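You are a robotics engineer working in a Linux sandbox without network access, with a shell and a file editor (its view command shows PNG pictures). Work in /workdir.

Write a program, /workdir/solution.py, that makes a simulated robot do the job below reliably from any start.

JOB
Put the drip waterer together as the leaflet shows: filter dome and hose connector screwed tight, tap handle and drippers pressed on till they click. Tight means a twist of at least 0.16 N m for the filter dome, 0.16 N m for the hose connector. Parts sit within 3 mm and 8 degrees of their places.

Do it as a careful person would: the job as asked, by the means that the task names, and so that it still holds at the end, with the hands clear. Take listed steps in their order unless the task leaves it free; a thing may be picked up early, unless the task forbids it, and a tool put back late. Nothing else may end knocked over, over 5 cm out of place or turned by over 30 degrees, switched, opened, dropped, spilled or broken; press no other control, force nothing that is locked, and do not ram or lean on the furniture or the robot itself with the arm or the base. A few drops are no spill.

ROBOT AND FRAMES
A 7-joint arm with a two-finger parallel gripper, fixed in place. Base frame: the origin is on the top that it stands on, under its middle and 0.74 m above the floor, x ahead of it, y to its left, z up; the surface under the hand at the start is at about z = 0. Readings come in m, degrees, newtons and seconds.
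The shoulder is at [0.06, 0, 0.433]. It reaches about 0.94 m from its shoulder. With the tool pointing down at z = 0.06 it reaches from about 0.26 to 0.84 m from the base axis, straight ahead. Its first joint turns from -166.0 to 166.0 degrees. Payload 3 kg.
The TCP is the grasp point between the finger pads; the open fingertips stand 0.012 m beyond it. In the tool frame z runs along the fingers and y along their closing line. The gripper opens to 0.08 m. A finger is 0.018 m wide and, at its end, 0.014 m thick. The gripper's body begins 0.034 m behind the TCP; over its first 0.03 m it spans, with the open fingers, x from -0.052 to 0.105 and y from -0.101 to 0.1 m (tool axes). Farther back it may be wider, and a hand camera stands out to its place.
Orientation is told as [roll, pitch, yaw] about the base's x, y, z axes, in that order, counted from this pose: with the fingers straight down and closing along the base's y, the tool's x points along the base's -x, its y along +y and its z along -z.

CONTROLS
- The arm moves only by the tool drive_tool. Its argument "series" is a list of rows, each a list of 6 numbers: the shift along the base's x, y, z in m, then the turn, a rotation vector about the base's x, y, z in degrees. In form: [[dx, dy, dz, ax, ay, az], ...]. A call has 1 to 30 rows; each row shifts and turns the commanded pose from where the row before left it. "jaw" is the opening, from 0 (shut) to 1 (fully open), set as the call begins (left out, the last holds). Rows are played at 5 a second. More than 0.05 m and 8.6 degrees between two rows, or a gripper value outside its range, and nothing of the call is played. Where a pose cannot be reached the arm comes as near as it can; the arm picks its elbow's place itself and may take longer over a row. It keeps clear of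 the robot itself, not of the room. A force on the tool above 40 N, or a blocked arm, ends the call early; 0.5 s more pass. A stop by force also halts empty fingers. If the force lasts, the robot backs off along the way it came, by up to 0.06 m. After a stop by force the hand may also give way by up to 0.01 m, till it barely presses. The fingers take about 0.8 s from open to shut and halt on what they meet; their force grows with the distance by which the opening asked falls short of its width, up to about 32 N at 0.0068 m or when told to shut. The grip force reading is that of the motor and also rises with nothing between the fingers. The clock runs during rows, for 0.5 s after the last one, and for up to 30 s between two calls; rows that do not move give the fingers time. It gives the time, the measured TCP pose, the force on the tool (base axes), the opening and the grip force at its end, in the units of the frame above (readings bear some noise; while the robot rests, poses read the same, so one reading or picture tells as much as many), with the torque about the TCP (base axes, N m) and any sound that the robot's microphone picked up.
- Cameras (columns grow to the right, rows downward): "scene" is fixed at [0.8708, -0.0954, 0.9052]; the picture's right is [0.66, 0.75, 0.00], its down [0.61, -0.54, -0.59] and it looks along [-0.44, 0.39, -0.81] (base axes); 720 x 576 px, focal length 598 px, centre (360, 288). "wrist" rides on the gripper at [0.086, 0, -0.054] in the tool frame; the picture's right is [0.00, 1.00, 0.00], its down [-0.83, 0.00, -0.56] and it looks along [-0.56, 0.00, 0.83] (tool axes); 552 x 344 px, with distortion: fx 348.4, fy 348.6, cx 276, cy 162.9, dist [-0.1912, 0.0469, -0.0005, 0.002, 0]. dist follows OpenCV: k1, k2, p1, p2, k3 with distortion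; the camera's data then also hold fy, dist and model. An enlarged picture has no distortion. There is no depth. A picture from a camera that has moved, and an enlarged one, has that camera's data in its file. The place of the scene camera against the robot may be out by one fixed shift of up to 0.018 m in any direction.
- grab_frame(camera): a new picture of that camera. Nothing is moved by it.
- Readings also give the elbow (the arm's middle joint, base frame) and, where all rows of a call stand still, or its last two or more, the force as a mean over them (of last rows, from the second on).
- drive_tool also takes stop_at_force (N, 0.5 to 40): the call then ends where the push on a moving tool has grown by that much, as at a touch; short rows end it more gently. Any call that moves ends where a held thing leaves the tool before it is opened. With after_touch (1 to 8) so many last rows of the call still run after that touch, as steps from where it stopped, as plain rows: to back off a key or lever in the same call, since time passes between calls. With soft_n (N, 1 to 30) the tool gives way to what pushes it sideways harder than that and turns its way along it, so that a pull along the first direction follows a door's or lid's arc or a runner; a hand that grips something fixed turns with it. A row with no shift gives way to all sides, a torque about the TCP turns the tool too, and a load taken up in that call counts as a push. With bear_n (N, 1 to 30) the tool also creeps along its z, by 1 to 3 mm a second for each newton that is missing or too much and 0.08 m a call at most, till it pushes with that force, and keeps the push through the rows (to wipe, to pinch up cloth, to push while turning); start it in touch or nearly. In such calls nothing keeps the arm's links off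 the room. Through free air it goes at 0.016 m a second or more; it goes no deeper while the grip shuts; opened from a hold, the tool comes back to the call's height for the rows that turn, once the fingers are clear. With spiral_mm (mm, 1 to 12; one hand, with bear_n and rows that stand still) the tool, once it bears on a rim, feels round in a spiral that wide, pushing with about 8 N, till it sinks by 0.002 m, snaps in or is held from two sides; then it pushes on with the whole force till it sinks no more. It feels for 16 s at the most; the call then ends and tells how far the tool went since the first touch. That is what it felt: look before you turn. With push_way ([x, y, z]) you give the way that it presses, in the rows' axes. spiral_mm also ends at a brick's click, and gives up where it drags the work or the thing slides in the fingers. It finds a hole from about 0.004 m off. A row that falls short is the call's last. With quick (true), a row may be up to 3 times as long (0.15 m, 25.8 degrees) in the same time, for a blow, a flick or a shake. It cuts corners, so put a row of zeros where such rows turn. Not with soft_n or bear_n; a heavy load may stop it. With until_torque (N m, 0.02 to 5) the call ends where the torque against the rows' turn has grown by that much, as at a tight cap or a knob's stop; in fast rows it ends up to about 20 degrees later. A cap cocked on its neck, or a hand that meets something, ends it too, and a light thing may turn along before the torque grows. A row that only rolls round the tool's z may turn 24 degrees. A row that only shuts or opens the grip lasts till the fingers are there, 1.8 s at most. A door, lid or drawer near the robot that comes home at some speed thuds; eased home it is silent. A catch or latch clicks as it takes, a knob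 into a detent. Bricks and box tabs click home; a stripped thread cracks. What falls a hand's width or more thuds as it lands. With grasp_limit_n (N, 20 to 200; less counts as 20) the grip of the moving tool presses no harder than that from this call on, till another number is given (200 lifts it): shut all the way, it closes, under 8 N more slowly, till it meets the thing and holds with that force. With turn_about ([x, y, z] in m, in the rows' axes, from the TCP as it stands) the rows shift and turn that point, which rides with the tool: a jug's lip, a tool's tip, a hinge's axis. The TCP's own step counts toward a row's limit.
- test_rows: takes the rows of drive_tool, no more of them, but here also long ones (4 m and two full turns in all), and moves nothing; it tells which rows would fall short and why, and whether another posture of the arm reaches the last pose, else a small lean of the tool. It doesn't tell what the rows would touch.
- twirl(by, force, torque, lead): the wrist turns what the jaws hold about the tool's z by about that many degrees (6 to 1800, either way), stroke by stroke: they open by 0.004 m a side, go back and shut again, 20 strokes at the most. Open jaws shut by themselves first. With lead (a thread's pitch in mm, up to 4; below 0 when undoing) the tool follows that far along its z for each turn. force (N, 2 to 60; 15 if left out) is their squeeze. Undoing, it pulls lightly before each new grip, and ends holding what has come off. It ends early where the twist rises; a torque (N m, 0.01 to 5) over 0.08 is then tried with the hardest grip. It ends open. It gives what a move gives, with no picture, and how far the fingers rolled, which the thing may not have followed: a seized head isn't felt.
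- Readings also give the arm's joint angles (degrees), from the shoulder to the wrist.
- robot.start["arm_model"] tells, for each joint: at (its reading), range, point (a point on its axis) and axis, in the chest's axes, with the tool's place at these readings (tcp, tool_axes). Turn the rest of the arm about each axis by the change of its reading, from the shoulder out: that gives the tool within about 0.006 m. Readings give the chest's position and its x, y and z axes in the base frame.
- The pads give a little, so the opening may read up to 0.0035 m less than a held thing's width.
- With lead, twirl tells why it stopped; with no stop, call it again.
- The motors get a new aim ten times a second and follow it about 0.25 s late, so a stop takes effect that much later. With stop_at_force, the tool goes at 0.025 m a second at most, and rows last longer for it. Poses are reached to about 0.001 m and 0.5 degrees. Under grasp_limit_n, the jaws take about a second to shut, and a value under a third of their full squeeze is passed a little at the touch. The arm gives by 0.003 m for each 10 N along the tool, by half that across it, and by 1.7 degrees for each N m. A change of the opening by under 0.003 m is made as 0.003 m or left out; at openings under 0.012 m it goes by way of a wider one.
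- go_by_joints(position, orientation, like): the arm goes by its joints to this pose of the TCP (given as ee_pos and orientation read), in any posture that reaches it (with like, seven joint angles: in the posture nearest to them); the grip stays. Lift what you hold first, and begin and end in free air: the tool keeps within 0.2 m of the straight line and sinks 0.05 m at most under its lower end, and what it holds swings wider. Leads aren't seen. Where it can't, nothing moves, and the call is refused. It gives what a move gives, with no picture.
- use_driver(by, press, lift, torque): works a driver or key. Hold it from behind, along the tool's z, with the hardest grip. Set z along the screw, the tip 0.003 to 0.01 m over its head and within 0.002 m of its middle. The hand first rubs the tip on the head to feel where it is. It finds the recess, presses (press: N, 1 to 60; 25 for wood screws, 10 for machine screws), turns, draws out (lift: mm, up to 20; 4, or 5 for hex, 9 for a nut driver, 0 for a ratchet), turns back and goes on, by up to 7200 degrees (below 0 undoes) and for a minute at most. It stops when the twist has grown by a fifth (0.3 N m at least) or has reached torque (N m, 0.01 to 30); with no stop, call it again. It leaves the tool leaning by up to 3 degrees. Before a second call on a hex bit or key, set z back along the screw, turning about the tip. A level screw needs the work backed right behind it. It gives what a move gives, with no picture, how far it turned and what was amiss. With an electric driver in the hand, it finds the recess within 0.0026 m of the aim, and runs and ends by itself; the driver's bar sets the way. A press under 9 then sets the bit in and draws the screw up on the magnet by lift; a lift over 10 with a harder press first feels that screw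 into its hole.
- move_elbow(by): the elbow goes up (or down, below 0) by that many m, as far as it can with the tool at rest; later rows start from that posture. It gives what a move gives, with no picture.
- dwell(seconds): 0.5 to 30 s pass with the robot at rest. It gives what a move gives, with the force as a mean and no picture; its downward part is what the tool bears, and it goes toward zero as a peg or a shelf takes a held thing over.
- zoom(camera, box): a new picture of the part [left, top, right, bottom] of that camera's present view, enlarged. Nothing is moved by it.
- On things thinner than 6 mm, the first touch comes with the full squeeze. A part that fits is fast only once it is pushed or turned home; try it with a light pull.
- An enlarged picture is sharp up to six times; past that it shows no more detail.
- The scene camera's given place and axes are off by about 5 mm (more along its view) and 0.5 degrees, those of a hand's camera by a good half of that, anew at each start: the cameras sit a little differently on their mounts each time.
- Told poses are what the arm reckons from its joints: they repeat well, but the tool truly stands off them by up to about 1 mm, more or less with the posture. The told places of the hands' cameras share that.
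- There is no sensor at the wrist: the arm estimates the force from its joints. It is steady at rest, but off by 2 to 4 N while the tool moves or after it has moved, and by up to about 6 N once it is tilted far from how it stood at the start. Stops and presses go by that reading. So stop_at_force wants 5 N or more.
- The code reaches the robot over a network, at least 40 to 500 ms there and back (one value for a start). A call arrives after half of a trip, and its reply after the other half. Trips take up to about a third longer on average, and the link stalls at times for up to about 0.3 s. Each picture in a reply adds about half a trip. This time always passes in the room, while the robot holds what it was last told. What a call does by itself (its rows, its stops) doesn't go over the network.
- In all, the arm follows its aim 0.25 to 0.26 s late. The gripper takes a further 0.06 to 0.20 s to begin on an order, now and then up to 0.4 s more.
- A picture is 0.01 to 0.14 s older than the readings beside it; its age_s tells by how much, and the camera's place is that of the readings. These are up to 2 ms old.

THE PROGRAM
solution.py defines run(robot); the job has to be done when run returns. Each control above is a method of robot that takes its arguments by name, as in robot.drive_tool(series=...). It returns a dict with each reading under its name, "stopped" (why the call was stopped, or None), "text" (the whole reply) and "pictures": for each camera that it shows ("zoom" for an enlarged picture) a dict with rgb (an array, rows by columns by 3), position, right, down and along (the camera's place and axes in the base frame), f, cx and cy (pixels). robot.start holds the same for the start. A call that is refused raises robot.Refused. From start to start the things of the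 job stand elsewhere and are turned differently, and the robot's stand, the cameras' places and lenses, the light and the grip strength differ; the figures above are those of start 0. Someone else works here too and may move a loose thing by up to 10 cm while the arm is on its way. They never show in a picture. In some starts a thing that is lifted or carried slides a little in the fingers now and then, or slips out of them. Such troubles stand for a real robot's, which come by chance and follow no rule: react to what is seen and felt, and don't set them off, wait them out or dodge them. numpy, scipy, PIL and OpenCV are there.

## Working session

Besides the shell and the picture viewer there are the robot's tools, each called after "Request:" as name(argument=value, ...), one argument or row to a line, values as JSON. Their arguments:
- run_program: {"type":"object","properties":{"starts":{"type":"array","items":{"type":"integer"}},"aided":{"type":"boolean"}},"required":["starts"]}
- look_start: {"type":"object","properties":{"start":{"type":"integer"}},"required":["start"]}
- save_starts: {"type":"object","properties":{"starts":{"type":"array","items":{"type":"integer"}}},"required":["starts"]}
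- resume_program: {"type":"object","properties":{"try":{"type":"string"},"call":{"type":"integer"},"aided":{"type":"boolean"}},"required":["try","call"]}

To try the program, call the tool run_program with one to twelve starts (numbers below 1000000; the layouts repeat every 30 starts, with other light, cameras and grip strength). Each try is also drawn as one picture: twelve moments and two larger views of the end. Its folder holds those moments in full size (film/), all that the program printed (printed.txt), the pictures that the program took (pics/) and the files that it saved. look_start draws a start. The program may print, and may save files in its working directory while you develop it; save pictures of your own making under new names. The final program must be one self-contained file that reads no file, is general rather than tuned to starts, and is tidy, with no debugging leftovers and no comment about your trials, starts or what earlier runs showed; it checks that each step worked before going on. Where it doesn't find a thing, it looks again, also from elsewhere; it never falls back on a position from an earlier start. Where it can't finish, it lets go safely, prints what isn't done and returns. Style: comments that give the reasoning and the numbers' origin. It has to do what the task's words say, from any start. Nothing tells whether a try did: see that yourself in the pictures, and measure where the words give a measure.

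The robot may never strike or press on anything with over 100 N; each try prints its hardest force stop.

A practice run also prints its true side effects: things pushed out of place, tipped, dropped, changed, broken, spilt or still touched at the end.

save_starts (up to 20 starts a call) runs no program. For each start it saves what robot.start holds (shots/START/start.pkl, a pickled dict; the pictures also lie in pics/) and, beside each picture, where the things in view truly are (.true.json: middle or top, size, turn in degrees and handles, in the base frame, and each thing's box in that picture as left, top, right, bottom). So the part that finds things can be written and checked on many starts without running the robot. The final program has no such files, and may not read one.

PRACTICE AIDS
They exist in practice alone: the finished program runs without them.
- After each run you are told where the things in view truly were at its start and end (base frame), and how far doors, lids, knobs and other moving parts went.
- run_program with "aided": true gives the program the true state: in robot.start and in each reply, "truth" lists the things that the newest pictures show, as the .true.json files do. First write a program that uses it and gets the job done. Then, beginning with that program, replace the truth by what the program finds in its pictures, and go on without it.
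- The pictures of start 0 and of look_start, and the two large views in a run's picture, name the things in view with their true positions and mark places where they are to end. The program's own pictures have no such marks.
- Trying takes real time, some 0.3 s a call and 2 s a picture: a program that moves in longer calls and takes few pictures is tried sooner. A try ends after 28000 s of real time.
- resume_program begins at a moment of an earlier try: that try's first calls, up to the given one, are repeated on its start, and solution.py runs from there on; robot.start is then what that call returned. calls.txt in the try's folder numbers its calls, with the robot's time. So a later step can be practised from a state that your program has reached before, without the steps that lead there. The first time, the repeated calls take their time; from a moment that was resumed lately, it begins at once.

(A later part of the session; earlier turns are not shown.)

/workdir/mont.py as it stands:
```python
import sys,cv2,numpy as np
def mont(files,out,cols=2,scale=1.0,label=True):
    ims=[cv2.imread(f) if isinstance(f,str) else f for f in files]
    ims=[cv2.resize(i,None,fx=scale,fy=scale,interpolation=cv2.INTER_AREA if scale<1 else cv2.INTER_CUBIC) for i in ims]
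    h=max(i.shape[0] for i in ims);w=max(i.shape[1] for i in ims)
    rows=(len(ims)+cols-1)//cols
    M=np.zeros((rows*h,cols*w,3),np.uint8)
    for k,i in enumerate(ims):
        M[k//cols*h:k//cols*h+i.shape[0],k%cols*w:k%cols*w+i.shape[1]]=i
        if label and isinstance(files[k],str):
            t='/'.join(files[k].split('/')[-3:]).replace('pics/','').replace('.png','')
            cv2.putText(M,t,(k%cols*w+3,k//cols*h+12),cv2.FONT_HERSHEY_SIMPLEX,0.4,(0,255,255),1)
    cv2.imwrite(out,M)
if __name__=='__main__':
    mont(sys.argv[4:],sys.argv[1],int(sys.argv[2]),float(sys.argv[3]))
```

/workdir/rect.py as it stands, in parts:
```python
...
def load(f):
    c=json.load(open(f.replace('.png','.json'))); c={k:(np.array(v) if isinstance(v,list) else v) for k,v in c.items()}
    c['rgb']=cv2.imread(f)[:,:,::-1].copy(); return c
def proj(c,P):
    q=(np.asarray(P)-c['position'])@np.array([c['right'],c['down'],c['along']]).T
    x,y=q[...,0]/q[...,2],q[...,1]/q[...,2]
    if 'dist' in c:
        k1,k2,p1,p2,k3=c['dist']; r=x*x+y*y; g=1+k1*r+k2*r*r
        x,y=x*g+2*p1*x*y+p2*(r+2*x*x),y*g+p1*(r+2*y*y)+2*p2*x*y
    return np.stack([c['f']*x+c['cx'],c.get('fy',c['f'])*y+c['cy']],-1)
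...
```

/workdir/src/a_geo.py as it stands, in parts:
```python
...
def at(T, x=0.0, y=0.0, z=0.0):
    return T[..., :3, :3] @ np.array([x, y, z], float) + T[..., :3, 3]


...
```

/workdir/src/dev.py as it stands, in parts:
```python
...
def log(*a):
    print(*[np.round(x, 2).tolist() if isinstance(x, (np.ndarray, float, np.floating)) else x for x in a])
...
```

Request:
run_program(
  starts=[0,1,2,3,4,5,6,7,8,9,10],
  aided=true,
)

```text
start 0: the program ran to its end; ended at 66 s after 63 calls; force stops 0; side effects: none; picture: runs/007_start0/film.png
truly, at the start (base frame, m): sealing ring middle [0.19, 0.37, 0.021], turned 0.0 degrees; filter cartridge middle [0.138, 0.43, 0.032], turned 65.0 degrees; filter dome middle [0.079, 0.389, 0.038], turned -7.0 degrees; hose connector middle [0.255, 0.229, 0.021], turned 42.0 degrees; tap handle middle [0.69, 0.203, 0.016], turned 43.0 degrees; red dripper middle [0.72, 0.319, 0.018], turned 126.0 degrees; black dripper middle [0.703, 0.414, 0.018], turned 0.0 degrees; green dripper middle [0.823, 0.364, 0.018], turned -11.0 degrees; white dripper middle [0.787, 0.412, 0.018], turned -9.0 degrees; waterer leaflet middle [0.44, 0.585, 0.134], turned 0.0 degrees; drip manifold middle [0.44, 0.31, 0.039], turned 0.0 degrees; watering board middle [0.44, 0.315, 0.009], turned 0.0 degrees
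truly, at the end (base frame, m): sealing ring middle [0.19, 0.37, 0.021], turned 0.0 degrees; filter cartridge middle [0.138, 0.43, 0.032], turned 65.0 degrees; filter dome middle [0.079, 0.389, 0.038], turned -7.0 degrees; hose connector middle [0.255, 0.229, 0.021], turned 42.0 degrees; tap handle middle [0.69, 0.203, 0.016], turned 43.0 degrees; red dripper middle [0.72, 0.319, 0.018], turned 126.0 degrees; black dripper middle [0.703, 0.414, 0.018], turned 0.0 degrees; green dripper middle [0.823, 0.364, 0.018], turned -11.0 degrees; white dripper middle [0.787, 0.412, 0.018], turned -9.0 degrees; drip manifold middle [0.44, 0.31, 0.039], turned 0.0 degrees; watering board middle [0.44, 0.315, 0.009], turned 0.0 degrees; waterer leaflet middle [0.44, 0.585, 0.134], turned 0.0 degrees
['start', 'tool', 'survey-270', 'survey0', 'survey270', 'cal0', 'cal1', 'cal2', 'cal3', 'cal4', 'cal5', 'sealing ring', 'filter cartridge', 'filter dome', 'hose connector', 'tap handle', 'red dripper', 'black dripper', 'green dripper', 'white dripper', 'truth', 'M']

start 1: the program ran to its end; ended at 98 s after 70 calls; force stops 0; side effects: none; picture: runs/007_start1/film.png
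truly, at the start (base frame, m): sealing ring middle [0.552, 0.028, 0.021], turned -135.0 degrees; filter cartridge middle [0.628, 0.163, 0.032], turned -125.0 degrees; filter dome middle [0.611, 0.099, 0.038], turned -56.0 degrees; hose connector middle [0.296, 0.063, 0.021], turned -103.0 degrees; tap handle middle [0.402, 0.123, 0.016], turned 109.0 degrees; red dripper middle [0.15, -0.308, 0.018], turned -56.0 degrees; black dripper middle [0.075, -0.382, 0.017], turned -108.0 degrees; green dripper middle [0.407, -0.233, 0.018], turned 156.0 degrees; white dripper middle [0.126, -0.417, 0.017], turned -104.0 degrees; drip manifold middle [0.332, -0.106, 0.039], turned -135.0 degrees; waterer leaflet middle [0.527, -0.301, 0.134], turned -135.0 degrees; watering board middle [0.336, -0.11, 0.009], turned -135.0 degrees
truly, at the end (base frame, m): sealing ring middle [0.552, 0.028, 0.021], turned -135.0 degrees; filter cartridge middle [0.628, 0.163, 0.032], turned -125.0 degrees; filter dome middle [0.611, 0.099, 0.038], turned -56.0 degrees; hose connector middle [0.296, 0.063, 0.021], turned -103.0 degrees; tap handle middle [0.402, 0.123, 0.016], turned 109.0 degrees; red dripper middle [0.15, -0.308, 0.018], turned -56.0 degrees; black dripper middle [0.075, -0.382, 0.017], turned -108.0 degrees; green dripper middle [0.407, -0.233, 0.018], turned 156.0 degrees; white dripper middle [0.126, -0.417, 0.017], turned -104.0 degrees; yellow t-shirt middle [-0.259, -0.516, 0.002], its own corners (two of the hem, then the upper outer ends) [[-0.572, -0.461, 0.002], [-0.314, -0.204, 0.003], [0.025, -0.412, 0.003], [-0.363, -0.8, 0.003]], the middle of its top edge [-0.101, -0.675, 0.002], 100% lying open; drip manifold middle [0.332, -0.106, 0.039], turned -135.0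 degrees; watering board middle [0.336, -0.11, 0.009], turned -135.0 degrees; waterer leaflet middle [0.527, -0.301, 0.134], turned -135.0 degrees
['start', 'tool', 'survey-270', 'survey0', 'survey270', 'cal0', 'cal1', 'cal2', 'cal3', 'cal4', 'cal5', 'sealing ring', 'filter cartridge', 'filter dome', 'hose connector', 'tap handle', 'red dripper', 'black dripper', 'green dripper', 'white dripper', 'truth', 'M']

start 2: the program ran to its end; ended at 87 s after 67 calls; force stops 0; side effects: none; picture: runs/007_start2/film.png
truly, at the start (base frame, m): sealing ring middle [0.37, -0.09, 0.021], turned -90.0 degrees; filter cartridge middle [0.45, -0.215, 0.032], turned -161.0 degrees; filter dome middle [0.319, 0.043, 0.038], turned -179.0 degrees; hose connector middle [0.06, -0.255, 0.013], turned -83.0 degrees; tap handle middle [0.171, -0.257, 0.016], turned 150.0 degrees; red dripper middle [0.262, -0.705, 0.018], turned -123.0 degrees; black dripper middle [0.448, -0.664, 0.018], turned 24.0 degrees; green dripper middle [0.464, -0.573, 0.018], turned -70.0 degrees; white dripper middle [0.3, -0.651, 0.018], turned -48.0 degrees; drip manifold middle [0.31, -0.34, 0.039], turned -90.0 degrees; watering board middle [0.315, -0.34, 0.009], turned -90.0 degrees
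truly, at the end (base frame, m): sealing ring middle [0.37, -0.09, 0.021], turned -90.0 degrees; filter cartridge middle [0.45, -0.215, 0.032], turned -161.0 degrees; filter dome middle [0.319, 0.043, 0.038], turned -179.0 degrees; hose connector middle [0.06, -0.255, 0.013], turned -83.0 degrees; tap handle middle [0.171, -0.257, 0.016], turned 150.0 degrees; red dripper middle [0.262, -0.705, 0.018], turned -123.0 degrees; black dripper middle [0.448, -0.664, 0.018], turned 24.0 degrees; green dripper middle [0.464, -0.573, 0.018], turned -70.0 degrees; white dripper middle [0.3, -0.651, 0.018], turned -48.0 degrees; drip manifold middle [0.31, -0.34, 0.039], turned -90.0 degrees; watering board middle [0.315, -0.34, 0.009], turned -90.0 degrees; yellow t-shirt middle [0.182, -1.048, 0.002], its own corners (two of the hem, then the upper outer ends) [[-0.077, -1.23, 0.002], [-0.077, -0.866, 0.003], [0.309, -0.773, 0.003], [0.31, -1.322, 0.003]], the middle of its top edge [0.406, -1.048, 0.002], 100% lying open; waterer leaflet middle [0.586, -0.34, 0.134], turned -90.0 degrees
['start', 'tool', 'survey-270', 'survey0', 'survey270', 'cal0', 'cal1', 'cal2', 'cal3', 'cal4', 'cal5', 'sealing ring', 'filter cartridge', 'filter dome', 'hose connector', 'tap handle', 'red dripper', 'black dripper', 'green dripper', 'white dripper', 'truth', 'M']

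start 3: the program ran to its end; ended at 73 s after 66 calls; force stops 0; side effects: none; picture: runs/007_start3/film.png
truly, at the start (base frame, m): sealing ring middle [0.37, 0.11, 0.021], turned -90.0 degrees; filter cartridge middle [0.449, 0.024, 0.032], turned 19.0 degrees; filter dome middle [0.285, 0.217, 0.038], turned -170.0 degrees; hose connector middle [0.188, 0.084, 0.021], turned 163.0 degrees; tap handle middle [0.199, -0.295, 0.016], turned -114.0 degrees; red dripper middle [0.448, -0.381, 0.018], turned -35.0 degrees; black dripper middle [0.408, -0.498, 0.018], turned 103.0 degrees; green dripper middle [0.277, -0.535, 0.018], turned 144.0 degrees; white dripper middle [0.396, -0.379, 0.018], turned 58.0 degrees; waterer leaflet middle [0.586, -0.14, 0.134], turned -90.0 degrees; drip manifold middle [0.31, -0.14, 0.039], turned -90.0 degrees; watering board middle [0.315, -0.14, 0.009], turned -90.0 degrees
truly, at the end (base frame, m): sealing ring middle [0.37, 0.11, 0.021], turned -90.0 degrees; filter cartridge middle [0.449, 0.024, 0.032], turned 19.0 degrees; filter dome middle [0.226, 0.181, 0.038], turned -168.0 degrees; hose connector middle [0.189, 0.087, 0.021], turned 137.0 degrees; tap handle middle [0.199, -0.295, 0.016], turned -114.0 degrees; red dripper middle [0.446, -0.384, 0.018], turned -133.0 degrees; black dripper middle [0.404, -0.499, 0.018], turned -159.0 degrees; green dripper middle [0.279, -0.533, 0.018], turned 47.0 degrees; white dripper middle [0.393, -0.377, 0.018], turned 155.0 degrees; drip manifold middle [0.31, -0.14, 0.039], turned -90.0 degrees; watering board middle [0.315, -0.14, 0.009], turned -90.0 degrees; waterer leaflet middle [0.586, -0.14, 0.134], turned -90.0 degrees
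['start', 'tool', 'survey-270', 'survey0', 'survey270', 'cal0', 'cal1', 'cal2', 'cal3', 'cal4', 'cal5', 'sealing ring', 'filter cartridge', 'filter dome', 'hose connector', 'tap handle', 'red dripper', 'black dripper', 'green dripper', 'white dripper', 'truth', 'M']

start 4: the program ran to its end; ended at 87 s after 63 calls; force stops 0; side effects: none; picture: runs/007_start4/film.png
truly, at the start (base frame, m): sealing ring middle [0.19, 0.37, 0.021], turned 0.0 degrees; filter cartridge middle [0.079, 0.368, 0.032], turned 16.0 degrees; filter dome middle [0.12, 0.29, 0.038], turned 0.0 degrees; hose connector middle [0.497, 0.158, 0.021], turned 17.0 degrees; tap handle middle [0.583, 0.129, 0.01], turned 130.0 degrees; red dripper middle [0.808, 0.396, 0.018], turned 47.0 degrees; black dripper middle [0.676, 0.39, 0.018], turned 63.0 degrees; green dripper middle [0.675, 0.45, 0.018], turned -23.0 degrees; white dripper middle [0.667, 0.294, 0.018], turned 29.0 degrees; drip manifold middle [0.44, 0.31, 0.039], turned 0.0 degrees; watering board middle [0.44, 0.315, 0.009], turned 0.0 degrees
truly, at the end (base frame, m): sealing ring middle [0.19, 0.37, 0.021], turned 0.0 degrees; filter cartridge middle [0.079, 0.368, 0.032], turned 16.0 degrees; filter dome middle [0.12, 0.29, 0.038], turned 0.0 degrees; hose connector middle [0.497, 0.158, 0.021], turned 17.0 degrees; tap handle middle [0.583, 0.129, 0.01], turned 130.0 degrees; red dripper middle [0.808, 0.396, 0.018], turned 47.0 degrees; black dripper middle [0.676, 0.39, 0.018], turned 63.0 degrees; green dripper middle [0.675, 0.45, 0.018], turned -23.0 degrees; white dripper middle [0.667, 0.294, 0.018], turned 29.0 degrees; drip manifold middle [0.44, 0.31, 0.039], turned 0.0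 degrees; watering board middle [0.44, 0.315, 0.009], turned 0.0 degrees; waterer leaflet middle [0.44, 0.585, 0.134], turned 0.0 degrees
['start', 'tool', 'survey-270', 'survey0', 'survey270', 'cal0', 'cal1', 'cal2', 'cal3', 'cal4', 'cal5', 'sealing ring', 'filter cartridge', 'filter dome', 'hose connector', 'tap handle', 'red dripper', 'black dripper', 'green dripper', 'white dripper', 'truth', 'M']

start 5: the program ran to its end; ended at 85 s after 68 calls; force stops 0; side effects: none; picture: runs/007_start5/film.png
truly, at the start (base frame, m): sealing ring middle [0.37, 0.61, 0.021], turned -90.0 degrees; filter cartridge middle [0.426, 0.585, 0.032], turned -106.0 degrees; filter dome middle [0.427, 0.68, 0.038], turned 12.0 degrees; hose connector middle [0.173, 0.441, 0.021], turned -9.0 degrees; tap handle middle [0.11, 0.383, 0.014], turned 111.0 degrees; red dripper middle [0.413, 0.095, 0.018], turned -166.0 degrees; black dripper middle [0.39, 0.054, 0.018], turned 35.0 degrees; green dripper middle [0.311, 0.034, 0.018], turned -151.0 degrees; white dripper middle [0.453, 0.159, 0.018], turned 112.0 degrees; drip manifold middle [0.31, 0.36, 0.039], turned -90.0 degrees; watering board middle [0.315, 0.36, 0.009], turned -90.0 degrees; waterer leaflet middle [0.585, 0.36, 0.134], turned -90.0 degrees
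truly, at the end (base frame, m): sealing ring middle [0.37, 0.61, 0.021], turned -90.0 degrees; filter cartridge middle [0.426, 0.585, 0.032], turned -106.0 degrees; filter dome middle [0.427, 0.68, 0.038], turned 12.0 degrees; hose connector middle [0.173, 0.441, 0.021], turned -9.0 degrees; tap handle middle [0.11, 0.383, 0.014], turned 111.0 degrees; red dripper middle [0.413, 0.095, 0.018], turned -166.0 degrees; black dripper middle [0.39, 0.054, 0.018], turned 35.0 degrees; green dripper middle [0.311, 0.034, 0.018], turned -151.0 degrees; white dripper middle [0.453, 0.159, 0.018], turned 112.0 degrees; waterer leaflet middle [0.585, 0.36, 0.134], turned -90.0 degrees; drip manifold middle [0.31, 0.36, 0.039], turned -90.0 degrees; watering board middle [0.315, 0.36, 0.009], turned -90.0 degrees
['start', 'tool', 'survey-270', 'survey0', 'survey270', 'cal0', 'cal1', 'cal2', 'cal3', 'cal4', 'cal5', 'sealing ring', 'filter cartridge', 'filter dome', 'hose connector', 'tap handle', 'red dripper', 'black dripper', 'green dripper', 'white dripper', 'truth', 'M']

start 6: the program ran to its end; ended at 75 s after 62 calls; force stops 0; side effects: none; picture: runs/007_start6/film.png
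truly, at the start (base frame, m): sealing ring middle [0.19, 0.37, 0.021], turned 0.0 degrees; filter cartridge middle [0.044, 0.302, 0.032], turned -36.0 degrees; filter dome middle [0.082, 0.368, 0.038], turned 127.0 degrees; hose connector middle [0.385, 0.12, 0.013], turned 22.0 degrees; tap handle middle [0.568, 0.144, 0.014], turned -29.0 degrees; red dripper middle [0.713, 0.252, 0.018], turned -105.0 degrees; black dripper middle [0.702, 0.358, 0.018], turned 82.0 degrees; green dripper middle [0.721, 0.403, 0.018], turned -24.0 degrees; white dripper middle [0.824, 0.252, 0.018], turned 98.0 degrees; waterer leaflet middle [0.44, 0.586, 0.134], turned 0.0 degrees; drip manifold middle [0.44, 0.31, 0.039], turned 0.0 degrees; watering board middle [0.44, 0.315, 0.009], turned 0.0 degrees
truly, at the end (base frame, m): hose connector middle [0.385, 0.12, 0.013], turned 22.0 degrees; tap handle middle [0.568, 0.144, 0.014], turned -29.0 degrees; red dripper middle [0.713, 0.252, 0.018], turned -105.0 degrees; white dripper middle [0.824, 0.252, 0.018], turned 98.0 degrees; yellow t-shirt middle [1.148, 0.182, 0.002], its own corners (two of the hem, then the upper outer ends) [[1.33, -0.078, 0.002], [0.966, -0.078, 0.003], [0.874, 0.309, 0.003], [1.423, 0.309, 0.003]], the middle of its top edge [1.148, 0.406, 0.002], 100% lying open; drip manifold middle [0.44, 0.31, 0.039], turned 0.0 degrees; watering board middle [0.44, 0.315, 0.009], turned 0.0 degrees
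['start', 'tool', 'survey-270', 'survey0', 'survey270', 'cal0', 'cal1', 'cal2', 'cal3', 'cal4', 'cal5', 'sealing ring', 'filter cartridge', 'filter dome', 'hose connector', 'tap handle', 'red dripper', 'black dripper', 'green dripper', 'white dripper', 'truth', 'M']

start 7: the program ran to its end; ended at 75 s after 66 calls; force stops 0; side effects: none; picture: runs/007_start7/film.png
truly, at the start (base frame, m): sealing ring middle [0.622, 0.099, 0.021], turned -135.0 degrees; filter cartridge middle [0.682, 0.059, 0.032], turned -121.0 degrees; filter dome middle [0.671, 0.17, 0.038], turned 5.0 degrees; hose connector middle [0.325, 0.143, 0.013], turned -132.0 degrees; tap handle middle [0.456, 0.248, 0.015], turned -44.0 degrees; red dripper middle [0.254, -0.327, 0.018], turned 44.0 degrees; black dripper middle [0.101, -0.267, 0.018], turned 35.0 degrees; green dripper middle [0.376, -0.273, 0.018], turned 176.0 degrees; white dripper middle [0.173, -0.29, 0.018], turned 65.0 degrees; drip manifold middle [0.403, -0.035, 0.039], turned -135.0 degrees; watering board middle [0.407, -0.039, 0.009], turned -135.0 degrees
truly, at the end (base frame, m): sealing ring middle [0.622, 0.099, 0.021], turned -135.0 degrees; filter cartridge middle [0.682, 0.059, 0.032], turned -121.0 degrees; filter dome middle [0.671, 0.17, 0.038], turned 5.0 degrees; hose connector middle [0.325, 0.143, 0.013], turned -132.0 degrees; tap handle middle [0.456, 0.248, 0.015], turned -44.0 degrees; red dripper middle [0.254, -0.327, 0.018], turned 44.0 degrees; black dripper middle [0.101, -0.267, 0.018], turned 35.0 degrees; green dripper middle [0.376, -0.273, 0.018], turned 176.0 degrees; white dripper middle [0.173, -0.29, 0.018], turned 65.0 degrees; drip manifold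 middle [0.403, -0.035, 0.039], turned -135.0 degrees; watering board middle [0.407, -0.039, 0.009], turned -135.0 degrees; yellow t-shirt middle [-0.188, -0.445, 0.002], its own corners (two of the hem, then the upper outer ends) [[-0.501, -0.391, 0.002], [-0.243, -0.133, 0.003], [0.096, -0.341, 0.003], [-0.293, -0.729, 0.003]], the middle of its top edge [-0.03, -0.604, 0.002], 100% lying open; waterer leaflet middle [0.598, -0.23, 0.134], turned -135.0 degrees
['start', 'tool', 'survey-270', 'survey0', 'survey270', 'cal0', 'cal1', 'cal2', 'cal3', 'cal4', 'cal5', 'sealing ring', 'filter cartridge', 'filter dome', 'hose connector', 'tap handle', 'red dripper', 'black dripper', 'green dripper', 'white dripper', 'truth', 'M']

start 8: the program ran to its end; ended at 92 s after 67 calls; force stops 0; side effects: none; picture: runs/007_start8/film.png
truly, at the start (base frame, m): filter cartridge middle [0.133, 0.275, 0.032], turned -28.0 degrees; filter dome middle [0.105, 0.412, 0.038], turned -31.0 degrees; hose connector middle [0.289, 0.164, 0.021], turned -80.0 degrees; tap handle middle [0.505, 0.143, 0.014], turned -83.0 degrees; red dripper middle [0.804, 0.249, 0.018], turned -89.0 degrees; black dripper middle [0.669, 0.398, 0.018], turned -94.0 degrees; green dripper middle [0.798, 0.3, 0.018], turned -31.0 degrees; white dripper middle [0.699, 0.453, 0.018], turned -120.0 degrees; drip manifold middle [0.44, 0.31, 0.039], turned 0.0 degrees; watering board middle [0.44, 0.315, 0.009], turned 0.0 degrees; waterer leaflet middle [0.44, 0.585, 0.134], turned 0.0 degrees
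truly, at the end (base frame, m): sealing ring middle [0.19, 0.37, 0.021], turned 0.0 degrees; filter cartridge middle [0.133, 0.275, 0.032], turned -28.0 degrees; filter dome middle [0.105, 0.412, 0.038], turned -31.0 degrees; hose connector middle [0.289, 0.164, 0.021], turned -80.0 degrees; tap handle middle [0.505, 0.143, 0.014], turned -83.0 degrees; red dripper middle [0.804, 0.249, 0.018], turned -89.0 degrees; black dripper middle [0.669, 0.398, 0.018], turned -94.0 degrees; green dripper middle [0.798, 0.3, 0.018], turned -31.0 degrees; white dripper middle [0.699, 0.453, 0.018], turned -120.0 degrees; drip manifold middle [0.44, 0.31, 0.039], turned 0.0 degrees; watering board middle [0.44, 0.315, 0.009], turned 0.0 degrees; waterer leaflet middle [0.44, 0.585, 0.134], turned 0.0 degrees
['start', 'tool', 'survey-270', 'survey0', 'survey270', 'cal0', 'cal1', 'cal2', 'cal3', 'cal4', 'cal5', 'filter cartridge', 'filter dome', 'hose connector', 'tap handle', 'red dripper', 'black dripper', 'green dripper', 'white dripper', 'sealing ring', 'truth', 'M']

start 9: the program ran to its end; ended at 71 s after 65 calls; force stops 0; side effects: none; picture: runs/007_start9/film.png
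truly, at the start (base frame, m): sealing ring middle [0.09, 0.37, 0.021], turned 0.0 degrees; filter cartridge middle [0.112, 0.308, 0.032], turned -25.0 degrees; filter dome middle [0.015, 0.4, 0.038], turned 174.0 degrees; hose connector middle [0.41, 0.195, 0.021], turned -113.0 degrees; tap handle middle [0.472, 0.146, 0.015], turned -95.0 degrees; red dripper middle [0.652, 0.283, 0.018], turned -108.0 degrees; black dripper middle [0.615, 0.442, 0.018], turned -159.0 degrees; green dripper middle [0.39, 0.455, 0.018], turned 98.0 degrees; white dripper middle [0.709, 0.384, 0.018], turned 98.0 degrees; drip manifold middle [0.34, 0.31, 0.039], turned 0.0 degrees; watering board middle [0.34, 0.315, 0.009], turned 0.0 degrees; waterer leaflet middle [0.34, 0.585, 0.134], turned 0.0 degrees
truly, at the end (base frame, m): sealing ring middle [0.09, 0.37, 0.021], turned 0.0 degrees; filter cartridge middle [0.112, 0.308, 0.032], turned -25.0 degrees; filter dome middle [0.015, 0.4, 0.038], turned 174.0 degrees; hose connector middle [0.41, 0.195, 0.021], turned -113.0 degrees; tap handle middle [0.472, 0.146, 0.015], turned -95.0 degrees; red dripper middle [0.652, 0.283, 0.018], turned -108.0 degrees; black dripper middle [0.615, 0.442, 0.018], turned -159.0 degrees; green dripper middle [0.39, 0.455, 0.018], turned 98.0 degrees; white dripper middle [0.709, 0.384, 0.018], turned 98.0 degrees; drip manifold middle [0.34, 0.31, 0.039], turned 0.0 degrees; watering board middle [0.34, 0.315, 0.009], turned 0.0 degrees; waterer leaflet middle [0.34, 0.585, 0.134], turned 0.0 degrees; yellow t-shirt middle [1.048, 0.182, 0.002], its own corners (two of the hem, then the upper outer ends) [[1.23, -0.078, 0.002], [0.866, -0.078, 0.003], [0.774, 0.309, 0.003], [1.323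, 0.308, 0.003]], the middle of its top edge [1.048, 0.406, 0.002], 100% lying open
['start', 'tool', 'survey-270', 'survey0', 'survey270', 'cal0', 'cal1', 'cal2', 'cal3', 'cal4', 'cal5', 'sealing ring', 'filter cartridge', 'filter dome', 'hose connector', 'tap handle', 'red dripper', 'black dripper', 'green dripper', 'white dripper', 'truth', 'M']

start 10: the program ran to its end; ended at 84 s after 66 calls; force stops 0; side effects: none; picture: runs/007_start10/film.png
truly, at the start (base frame, m): sealing ring middle [0.255, 0.269, 0.021], turned -45.0 degrees; filter cartridge middle [0.18, 0.243, 0.032], turned -130.0 degrees; filter dome middle [0.15, 0.325, 0.038], turned 142.0 degrees; hose connector middle [0.19, -0.052, 0.013], turned 47.0 degrees; tap handle middle [0.31, -0.132, 0.008], turned 120.0 degrees; red dripper middle [0.675, -0.221, 0.018], turned 141.0 degrees; black dripper middle [0.629, -0.144, 0.018], turned -93.0 degrees; green dripper middle [0.647, -0.254, 0.018], turned -42.0 degrees; white dripper middle [0.678, -0.162, 0.018], turned 163.0 degrees; waterer leaflet middle [0.584, 0.244, 0.134], turned -45.0 degrees; drip manifold middle [0.389, 0.049, 0.039], turned -45.0 degrees; watering board middle [0.392, 0.053, 0.009], turned -45.0 degrees
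truly, at the end (base frame, m): sealing ring middle [0.255, 0.269, 0.021], turned -45.0 degrees; filter cartridge middle [0.18, 0.243, 0.032], turned -130.0 degrees; filter dome middle [0.15, 0.325, 0.038], turned 142.0 degrees; hose connector middle [0.19, -0.052, 0.013], turned 47.0 degrees; tap handle middle [0.31, -0.132, 0.008], turned 120.0 degrees; red dripper middle [0.675, -0.221, 0.018], turned 141.0 degrees; black dripper middle [0.629, -0.144, 0.018], turned -93.0 degrees; green dripper middle [0.647, -0.254, 0.018], turned -42.0 degrees; white dripper middle [0.678, -0.162, 0.018], turned 163.0 degrees; drip manifold middle [0.389, 0.049, 0.039], turned -45.0 degrees; watering board middle [0.392, 0.053, 0.009], turned -45.0 degrees; waterer leaflet middle [0.584, 0.244, 0.134], turned -45.0 degrees; yellow t-shirt middle [0.799, -0.542, 0.002], its own corners (two of the hem, then the upper outer ends) [[0.744, -0.854, 0.002], [0.486, -0.596, 0.003], [0.695, -0.258, 0.003], [1.083, -0.646, 0.003]], the middle of its top edge [0.957, -0.383, 0.002], 100% lying open
['start', 'tool', 'survey-270', 'survey0', 'survey270', 'cal0', 'cal1', 'cal2', 'cal3', 'cal4', 'cal5', 'sealing ring', 'filter cartridge', 'filter dome', 'hose connector', 'tap handle', 'red dripper', 'black dripper', 'green dripper', 'white dripper', 'truth', 'M']
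```

```bash
cd /workdir
ls runs/007_start0; python3 - <<'E'
import pickle,numpy as np,cv2
from mont import mont
D=[pickle.load(open(f'runs/007_start{s}/data.pkl','rb')) for s in range(11)]
mont([D[s][k]['rgb'][:,:,::-1] for s in (1,2,3,5) for k in ('survey-270','survey0','survey270')],'v/a.png',3)
names=['sealing ring', 'filter cartridge', 'filter dome', 'hose connector', 'tap handle', 'red dripper', 'black dripper', 'green dripper', 'white dripper']
mont([D[s][k]['rgb'][40:300,146:406,::-1] for s in (1,2,4,5,7,8,10) for k in names],'v/b.png',9,0.75)
E
```

```text
calls.txt
data.pkl
film
film.png
pics
printed.txt
solution.py
```

View /workdir/v/a.png

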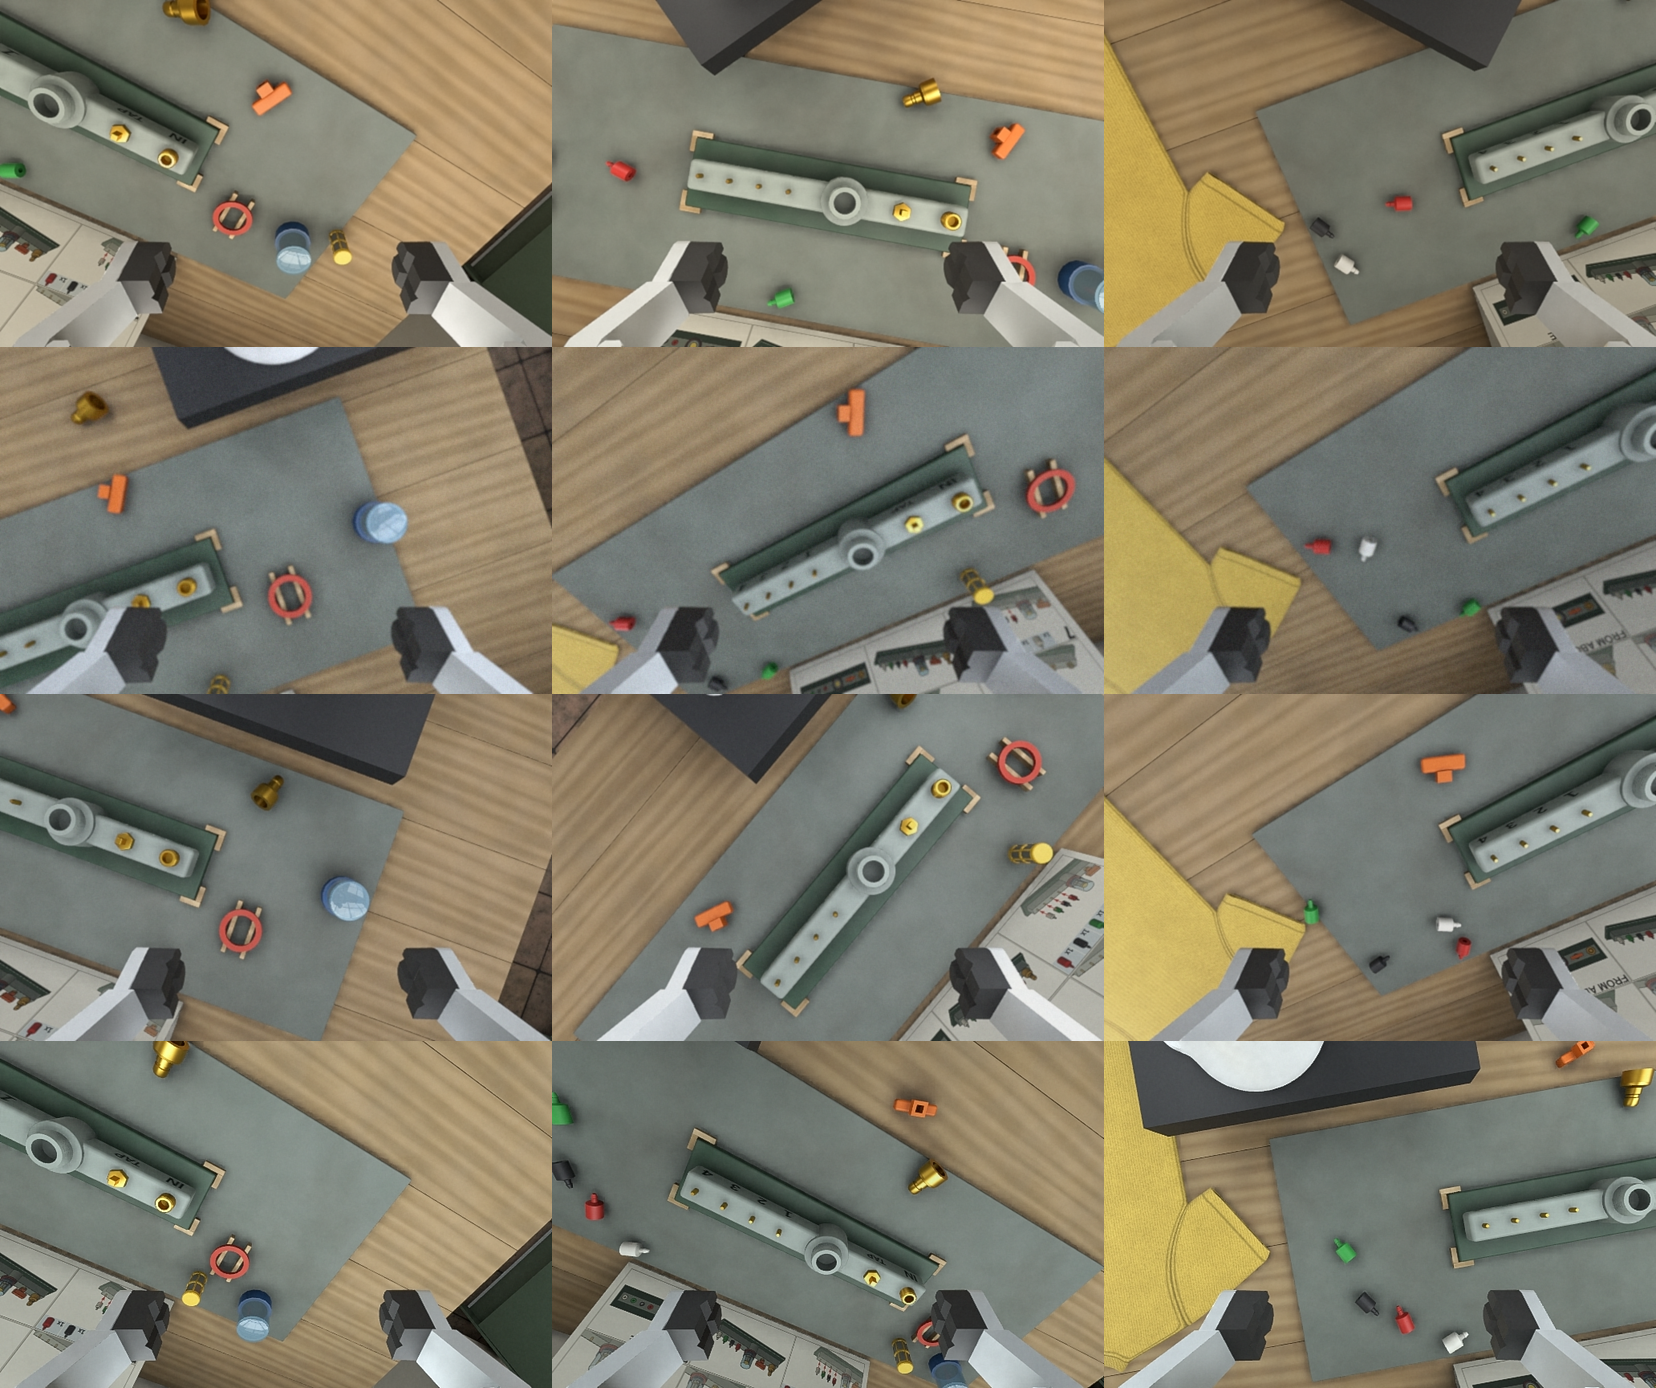

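View /workdir/v/b.png

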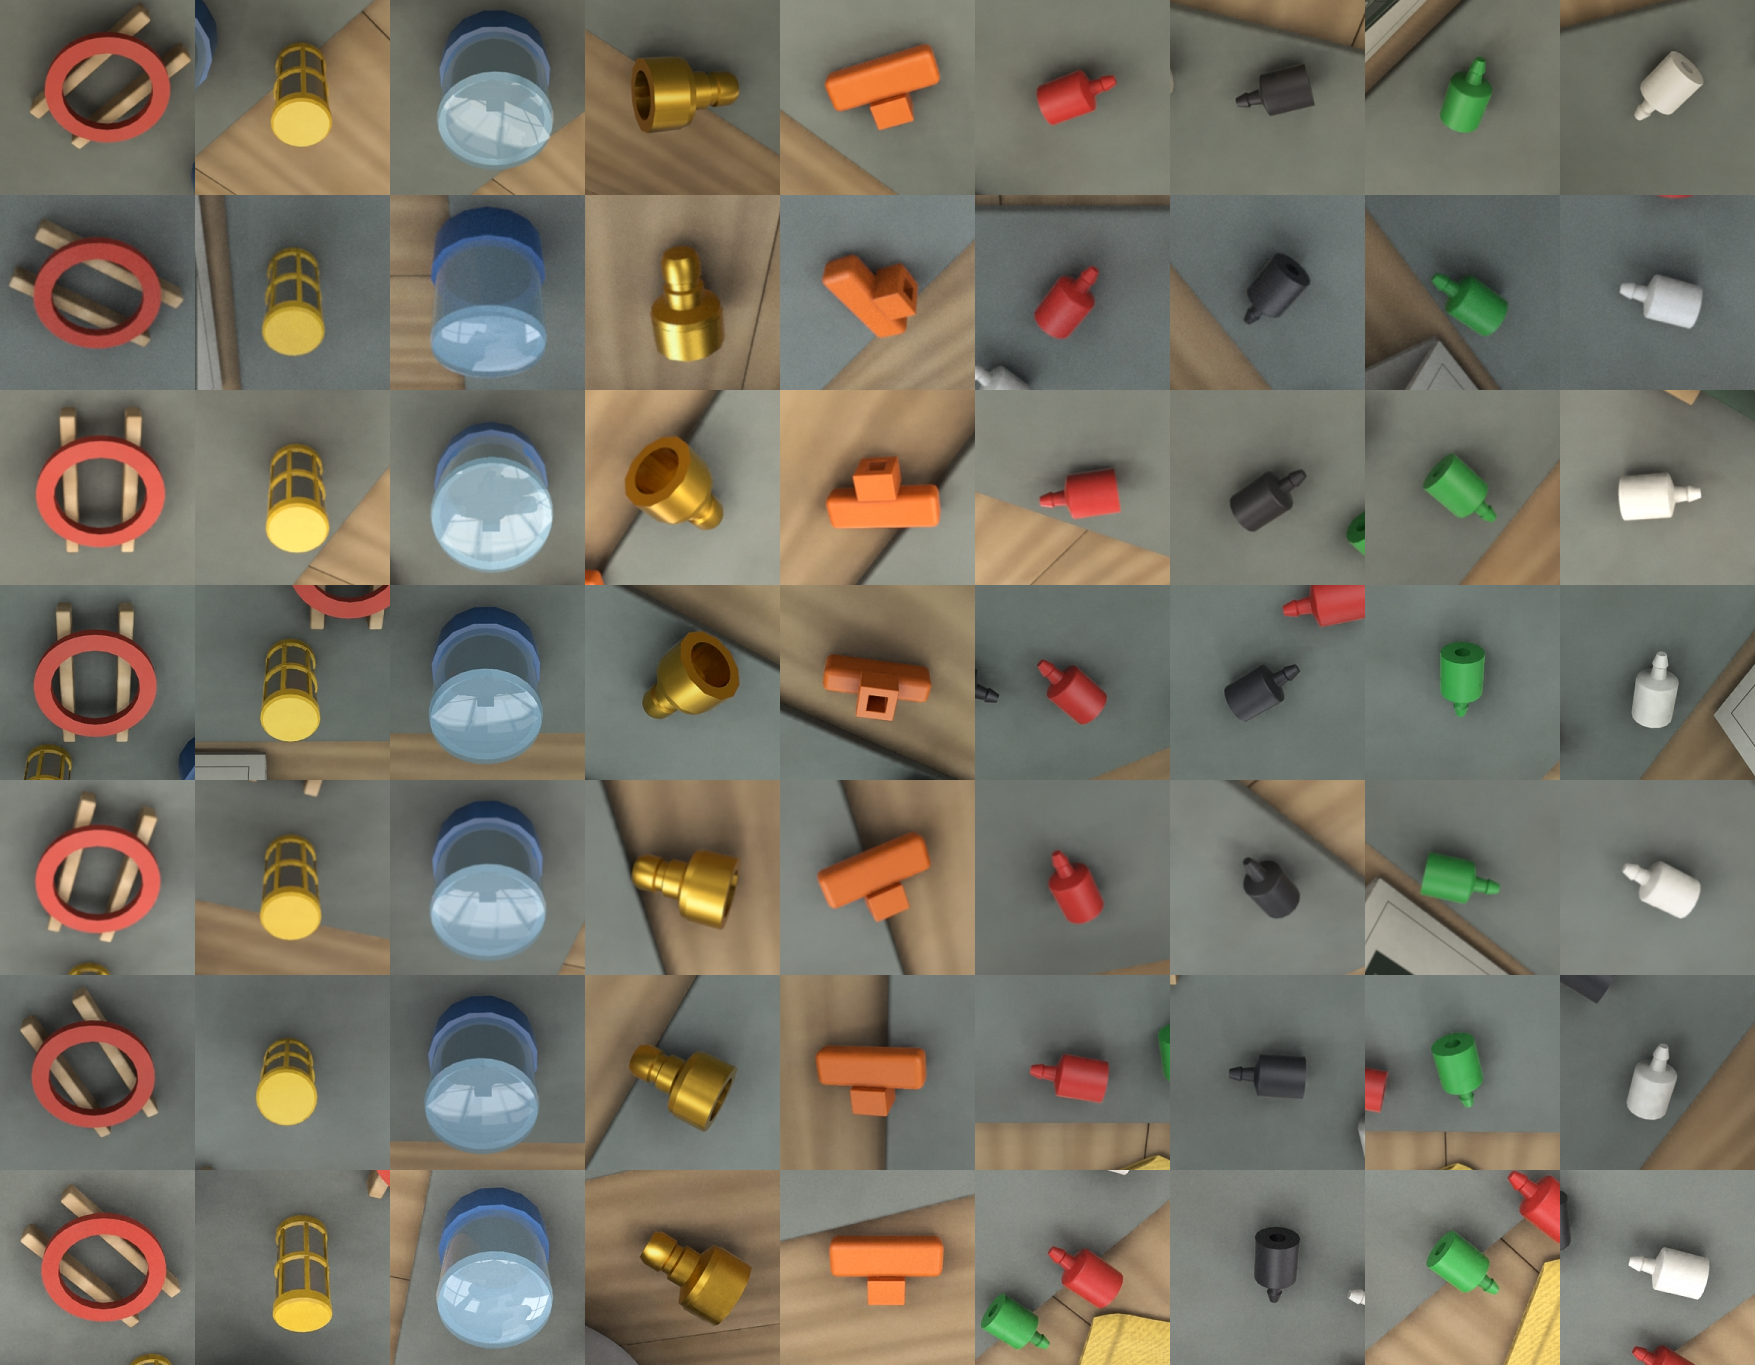

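```bash
cd /workdir; python3 - <<'E'
import pickle,numpy as np,cv2
from rect import proj
D=[pickle.load(open(f'runs/007_start{s}/data.pkl','rb')) for s in range(11)]
names=['sealing ring', 'filter cartridge', 'filter dome', 'hose connector', 'tap handle', 'red dripper', 'black dripper', 'green dripper', 'white dripper']
S=220;H=np.zeros((len(names)+1,900,900),np.float32)
def acc(i,px):
    L=np.log(px+8);a=L[:,0]-L[:,1];b=L[:,2]-L[:,1]
    np.add.at(H[i],(np.clip(-b*S*1.3+300,0,899).astype(int),np.clip(a*S*1.3+400,0,899).astype(int)),1)
for s,d in enumerate(D):
    def mat(c):
        x,y=np.meshgrid(np.linspace(-380,380,40),[-140,-110,-80,80,110,140]);P=(np.c_[x.ravel(),y.ravel(),np.full(x.size,8),np.ones(x.size)]@d['M'].T)[:,:3]/1000
        u=proj(c,P).astype(int);h,w=c['rgb'].shape[:2];ok=(u>=0).all(1)&(u[:,0]<w)&(u[:,1]<h*.7)
        return np.median(c['rgb'][u[ok,1],u[ok,0]],0)
    m=[mat(d[k]) for k in('survey-270','survey0','survey270')]; print(s,np.array(m).astype(int).tolist(),mat(d['start']['scene']))
    g=np.mean(m,0);g=g.mean()/g
    for i,n in enumerate(names):
        im=cv2.GaussianBlur(d[n]['rgb'].astype(np.float32),(0,0),1)*g
        r={0:75,1:25,2:65}.get(i,22)
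        acc(i,im[165-r:165+r,276-r:276+r].reshape(-1,3))
    for k in('survey-270','survey0','survey270'): acc(9,(cv2.GaussianBlur(d[k]['rgb'].astype(np.float32),(0,0),1)*g)[::3,::3].reshape(-1,3))
cols=[(128,128,255),(0,255,255),(255,120,0),(0,150,150),(0,128,255),(0,0,255),(90,90,90),(0,255,0),(255,255,255),(200,0,200)]
im=np.zeros((900,900,3),np.uint8)
for i in [9,0,1,2,3,4,5,7,6,8]:
    h=cv2.GaussianBlur(H[i],(0,0),2); im[h>(0.12 if i<9 else .6)]=cols[i]
for v in np.arange(-2,2,.25):
    x=int(v*S*1.3+400);y=int(-v*S*1.3+300);cv2.line(im,(x,0),(x,900),(60,60,60));cv2.line(im,(0,y),(900,y),(60,60,60));cv2.putText(im,str(v),(x,10),0,.35,(255,255,255));cv2.putText(im,str(v),(0,y),0,.35,(255,255,255))
cv2.imwrite('v/a.png',im)
E
```

```text
0 [[117, 122, 117], [133, 139, 132], [119, 124, 119]] [131.  137.  132.5]
1 [[130, 132, 117], [132, 134, 119], [113, 115, 102]] [132.5 132.  118. ]
2 [[114, 122, 119], [115, 123, 120], [103, 110, 108]] [133. 139. 129.]
3 [[113, 120, 116], [119, 126, 122], [115, 122, 118]] [124. 131. 127.]
4 [[148, 149, 136], [158, 159, 146], [152, 153, 140]] [126. 133. 123.]
5 [[121, 130, 123], [109, 118, 111], [114, 124, 118]] [ 99. 106. 100.]
6 [[123, 126, 116], [139, 142, 132], [127, 129, 119]] [131. 133. 120.]
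7 [[121, 125, 118], [117, 121, 114], [125, 130, 122]] [123.  129.5 121. ]
8 [[114, 121, 116], [122, 128, 123], [122, 129, 124]] [118. 119. 110.]
9 [[114, 116, 108], [114, 115, 108], [111, 113, 105]] [117. 121. 114.]
10 [[134, 139, 131], [138, 142, 135], [139, 143, 135]] [126. 129. 121.]
```

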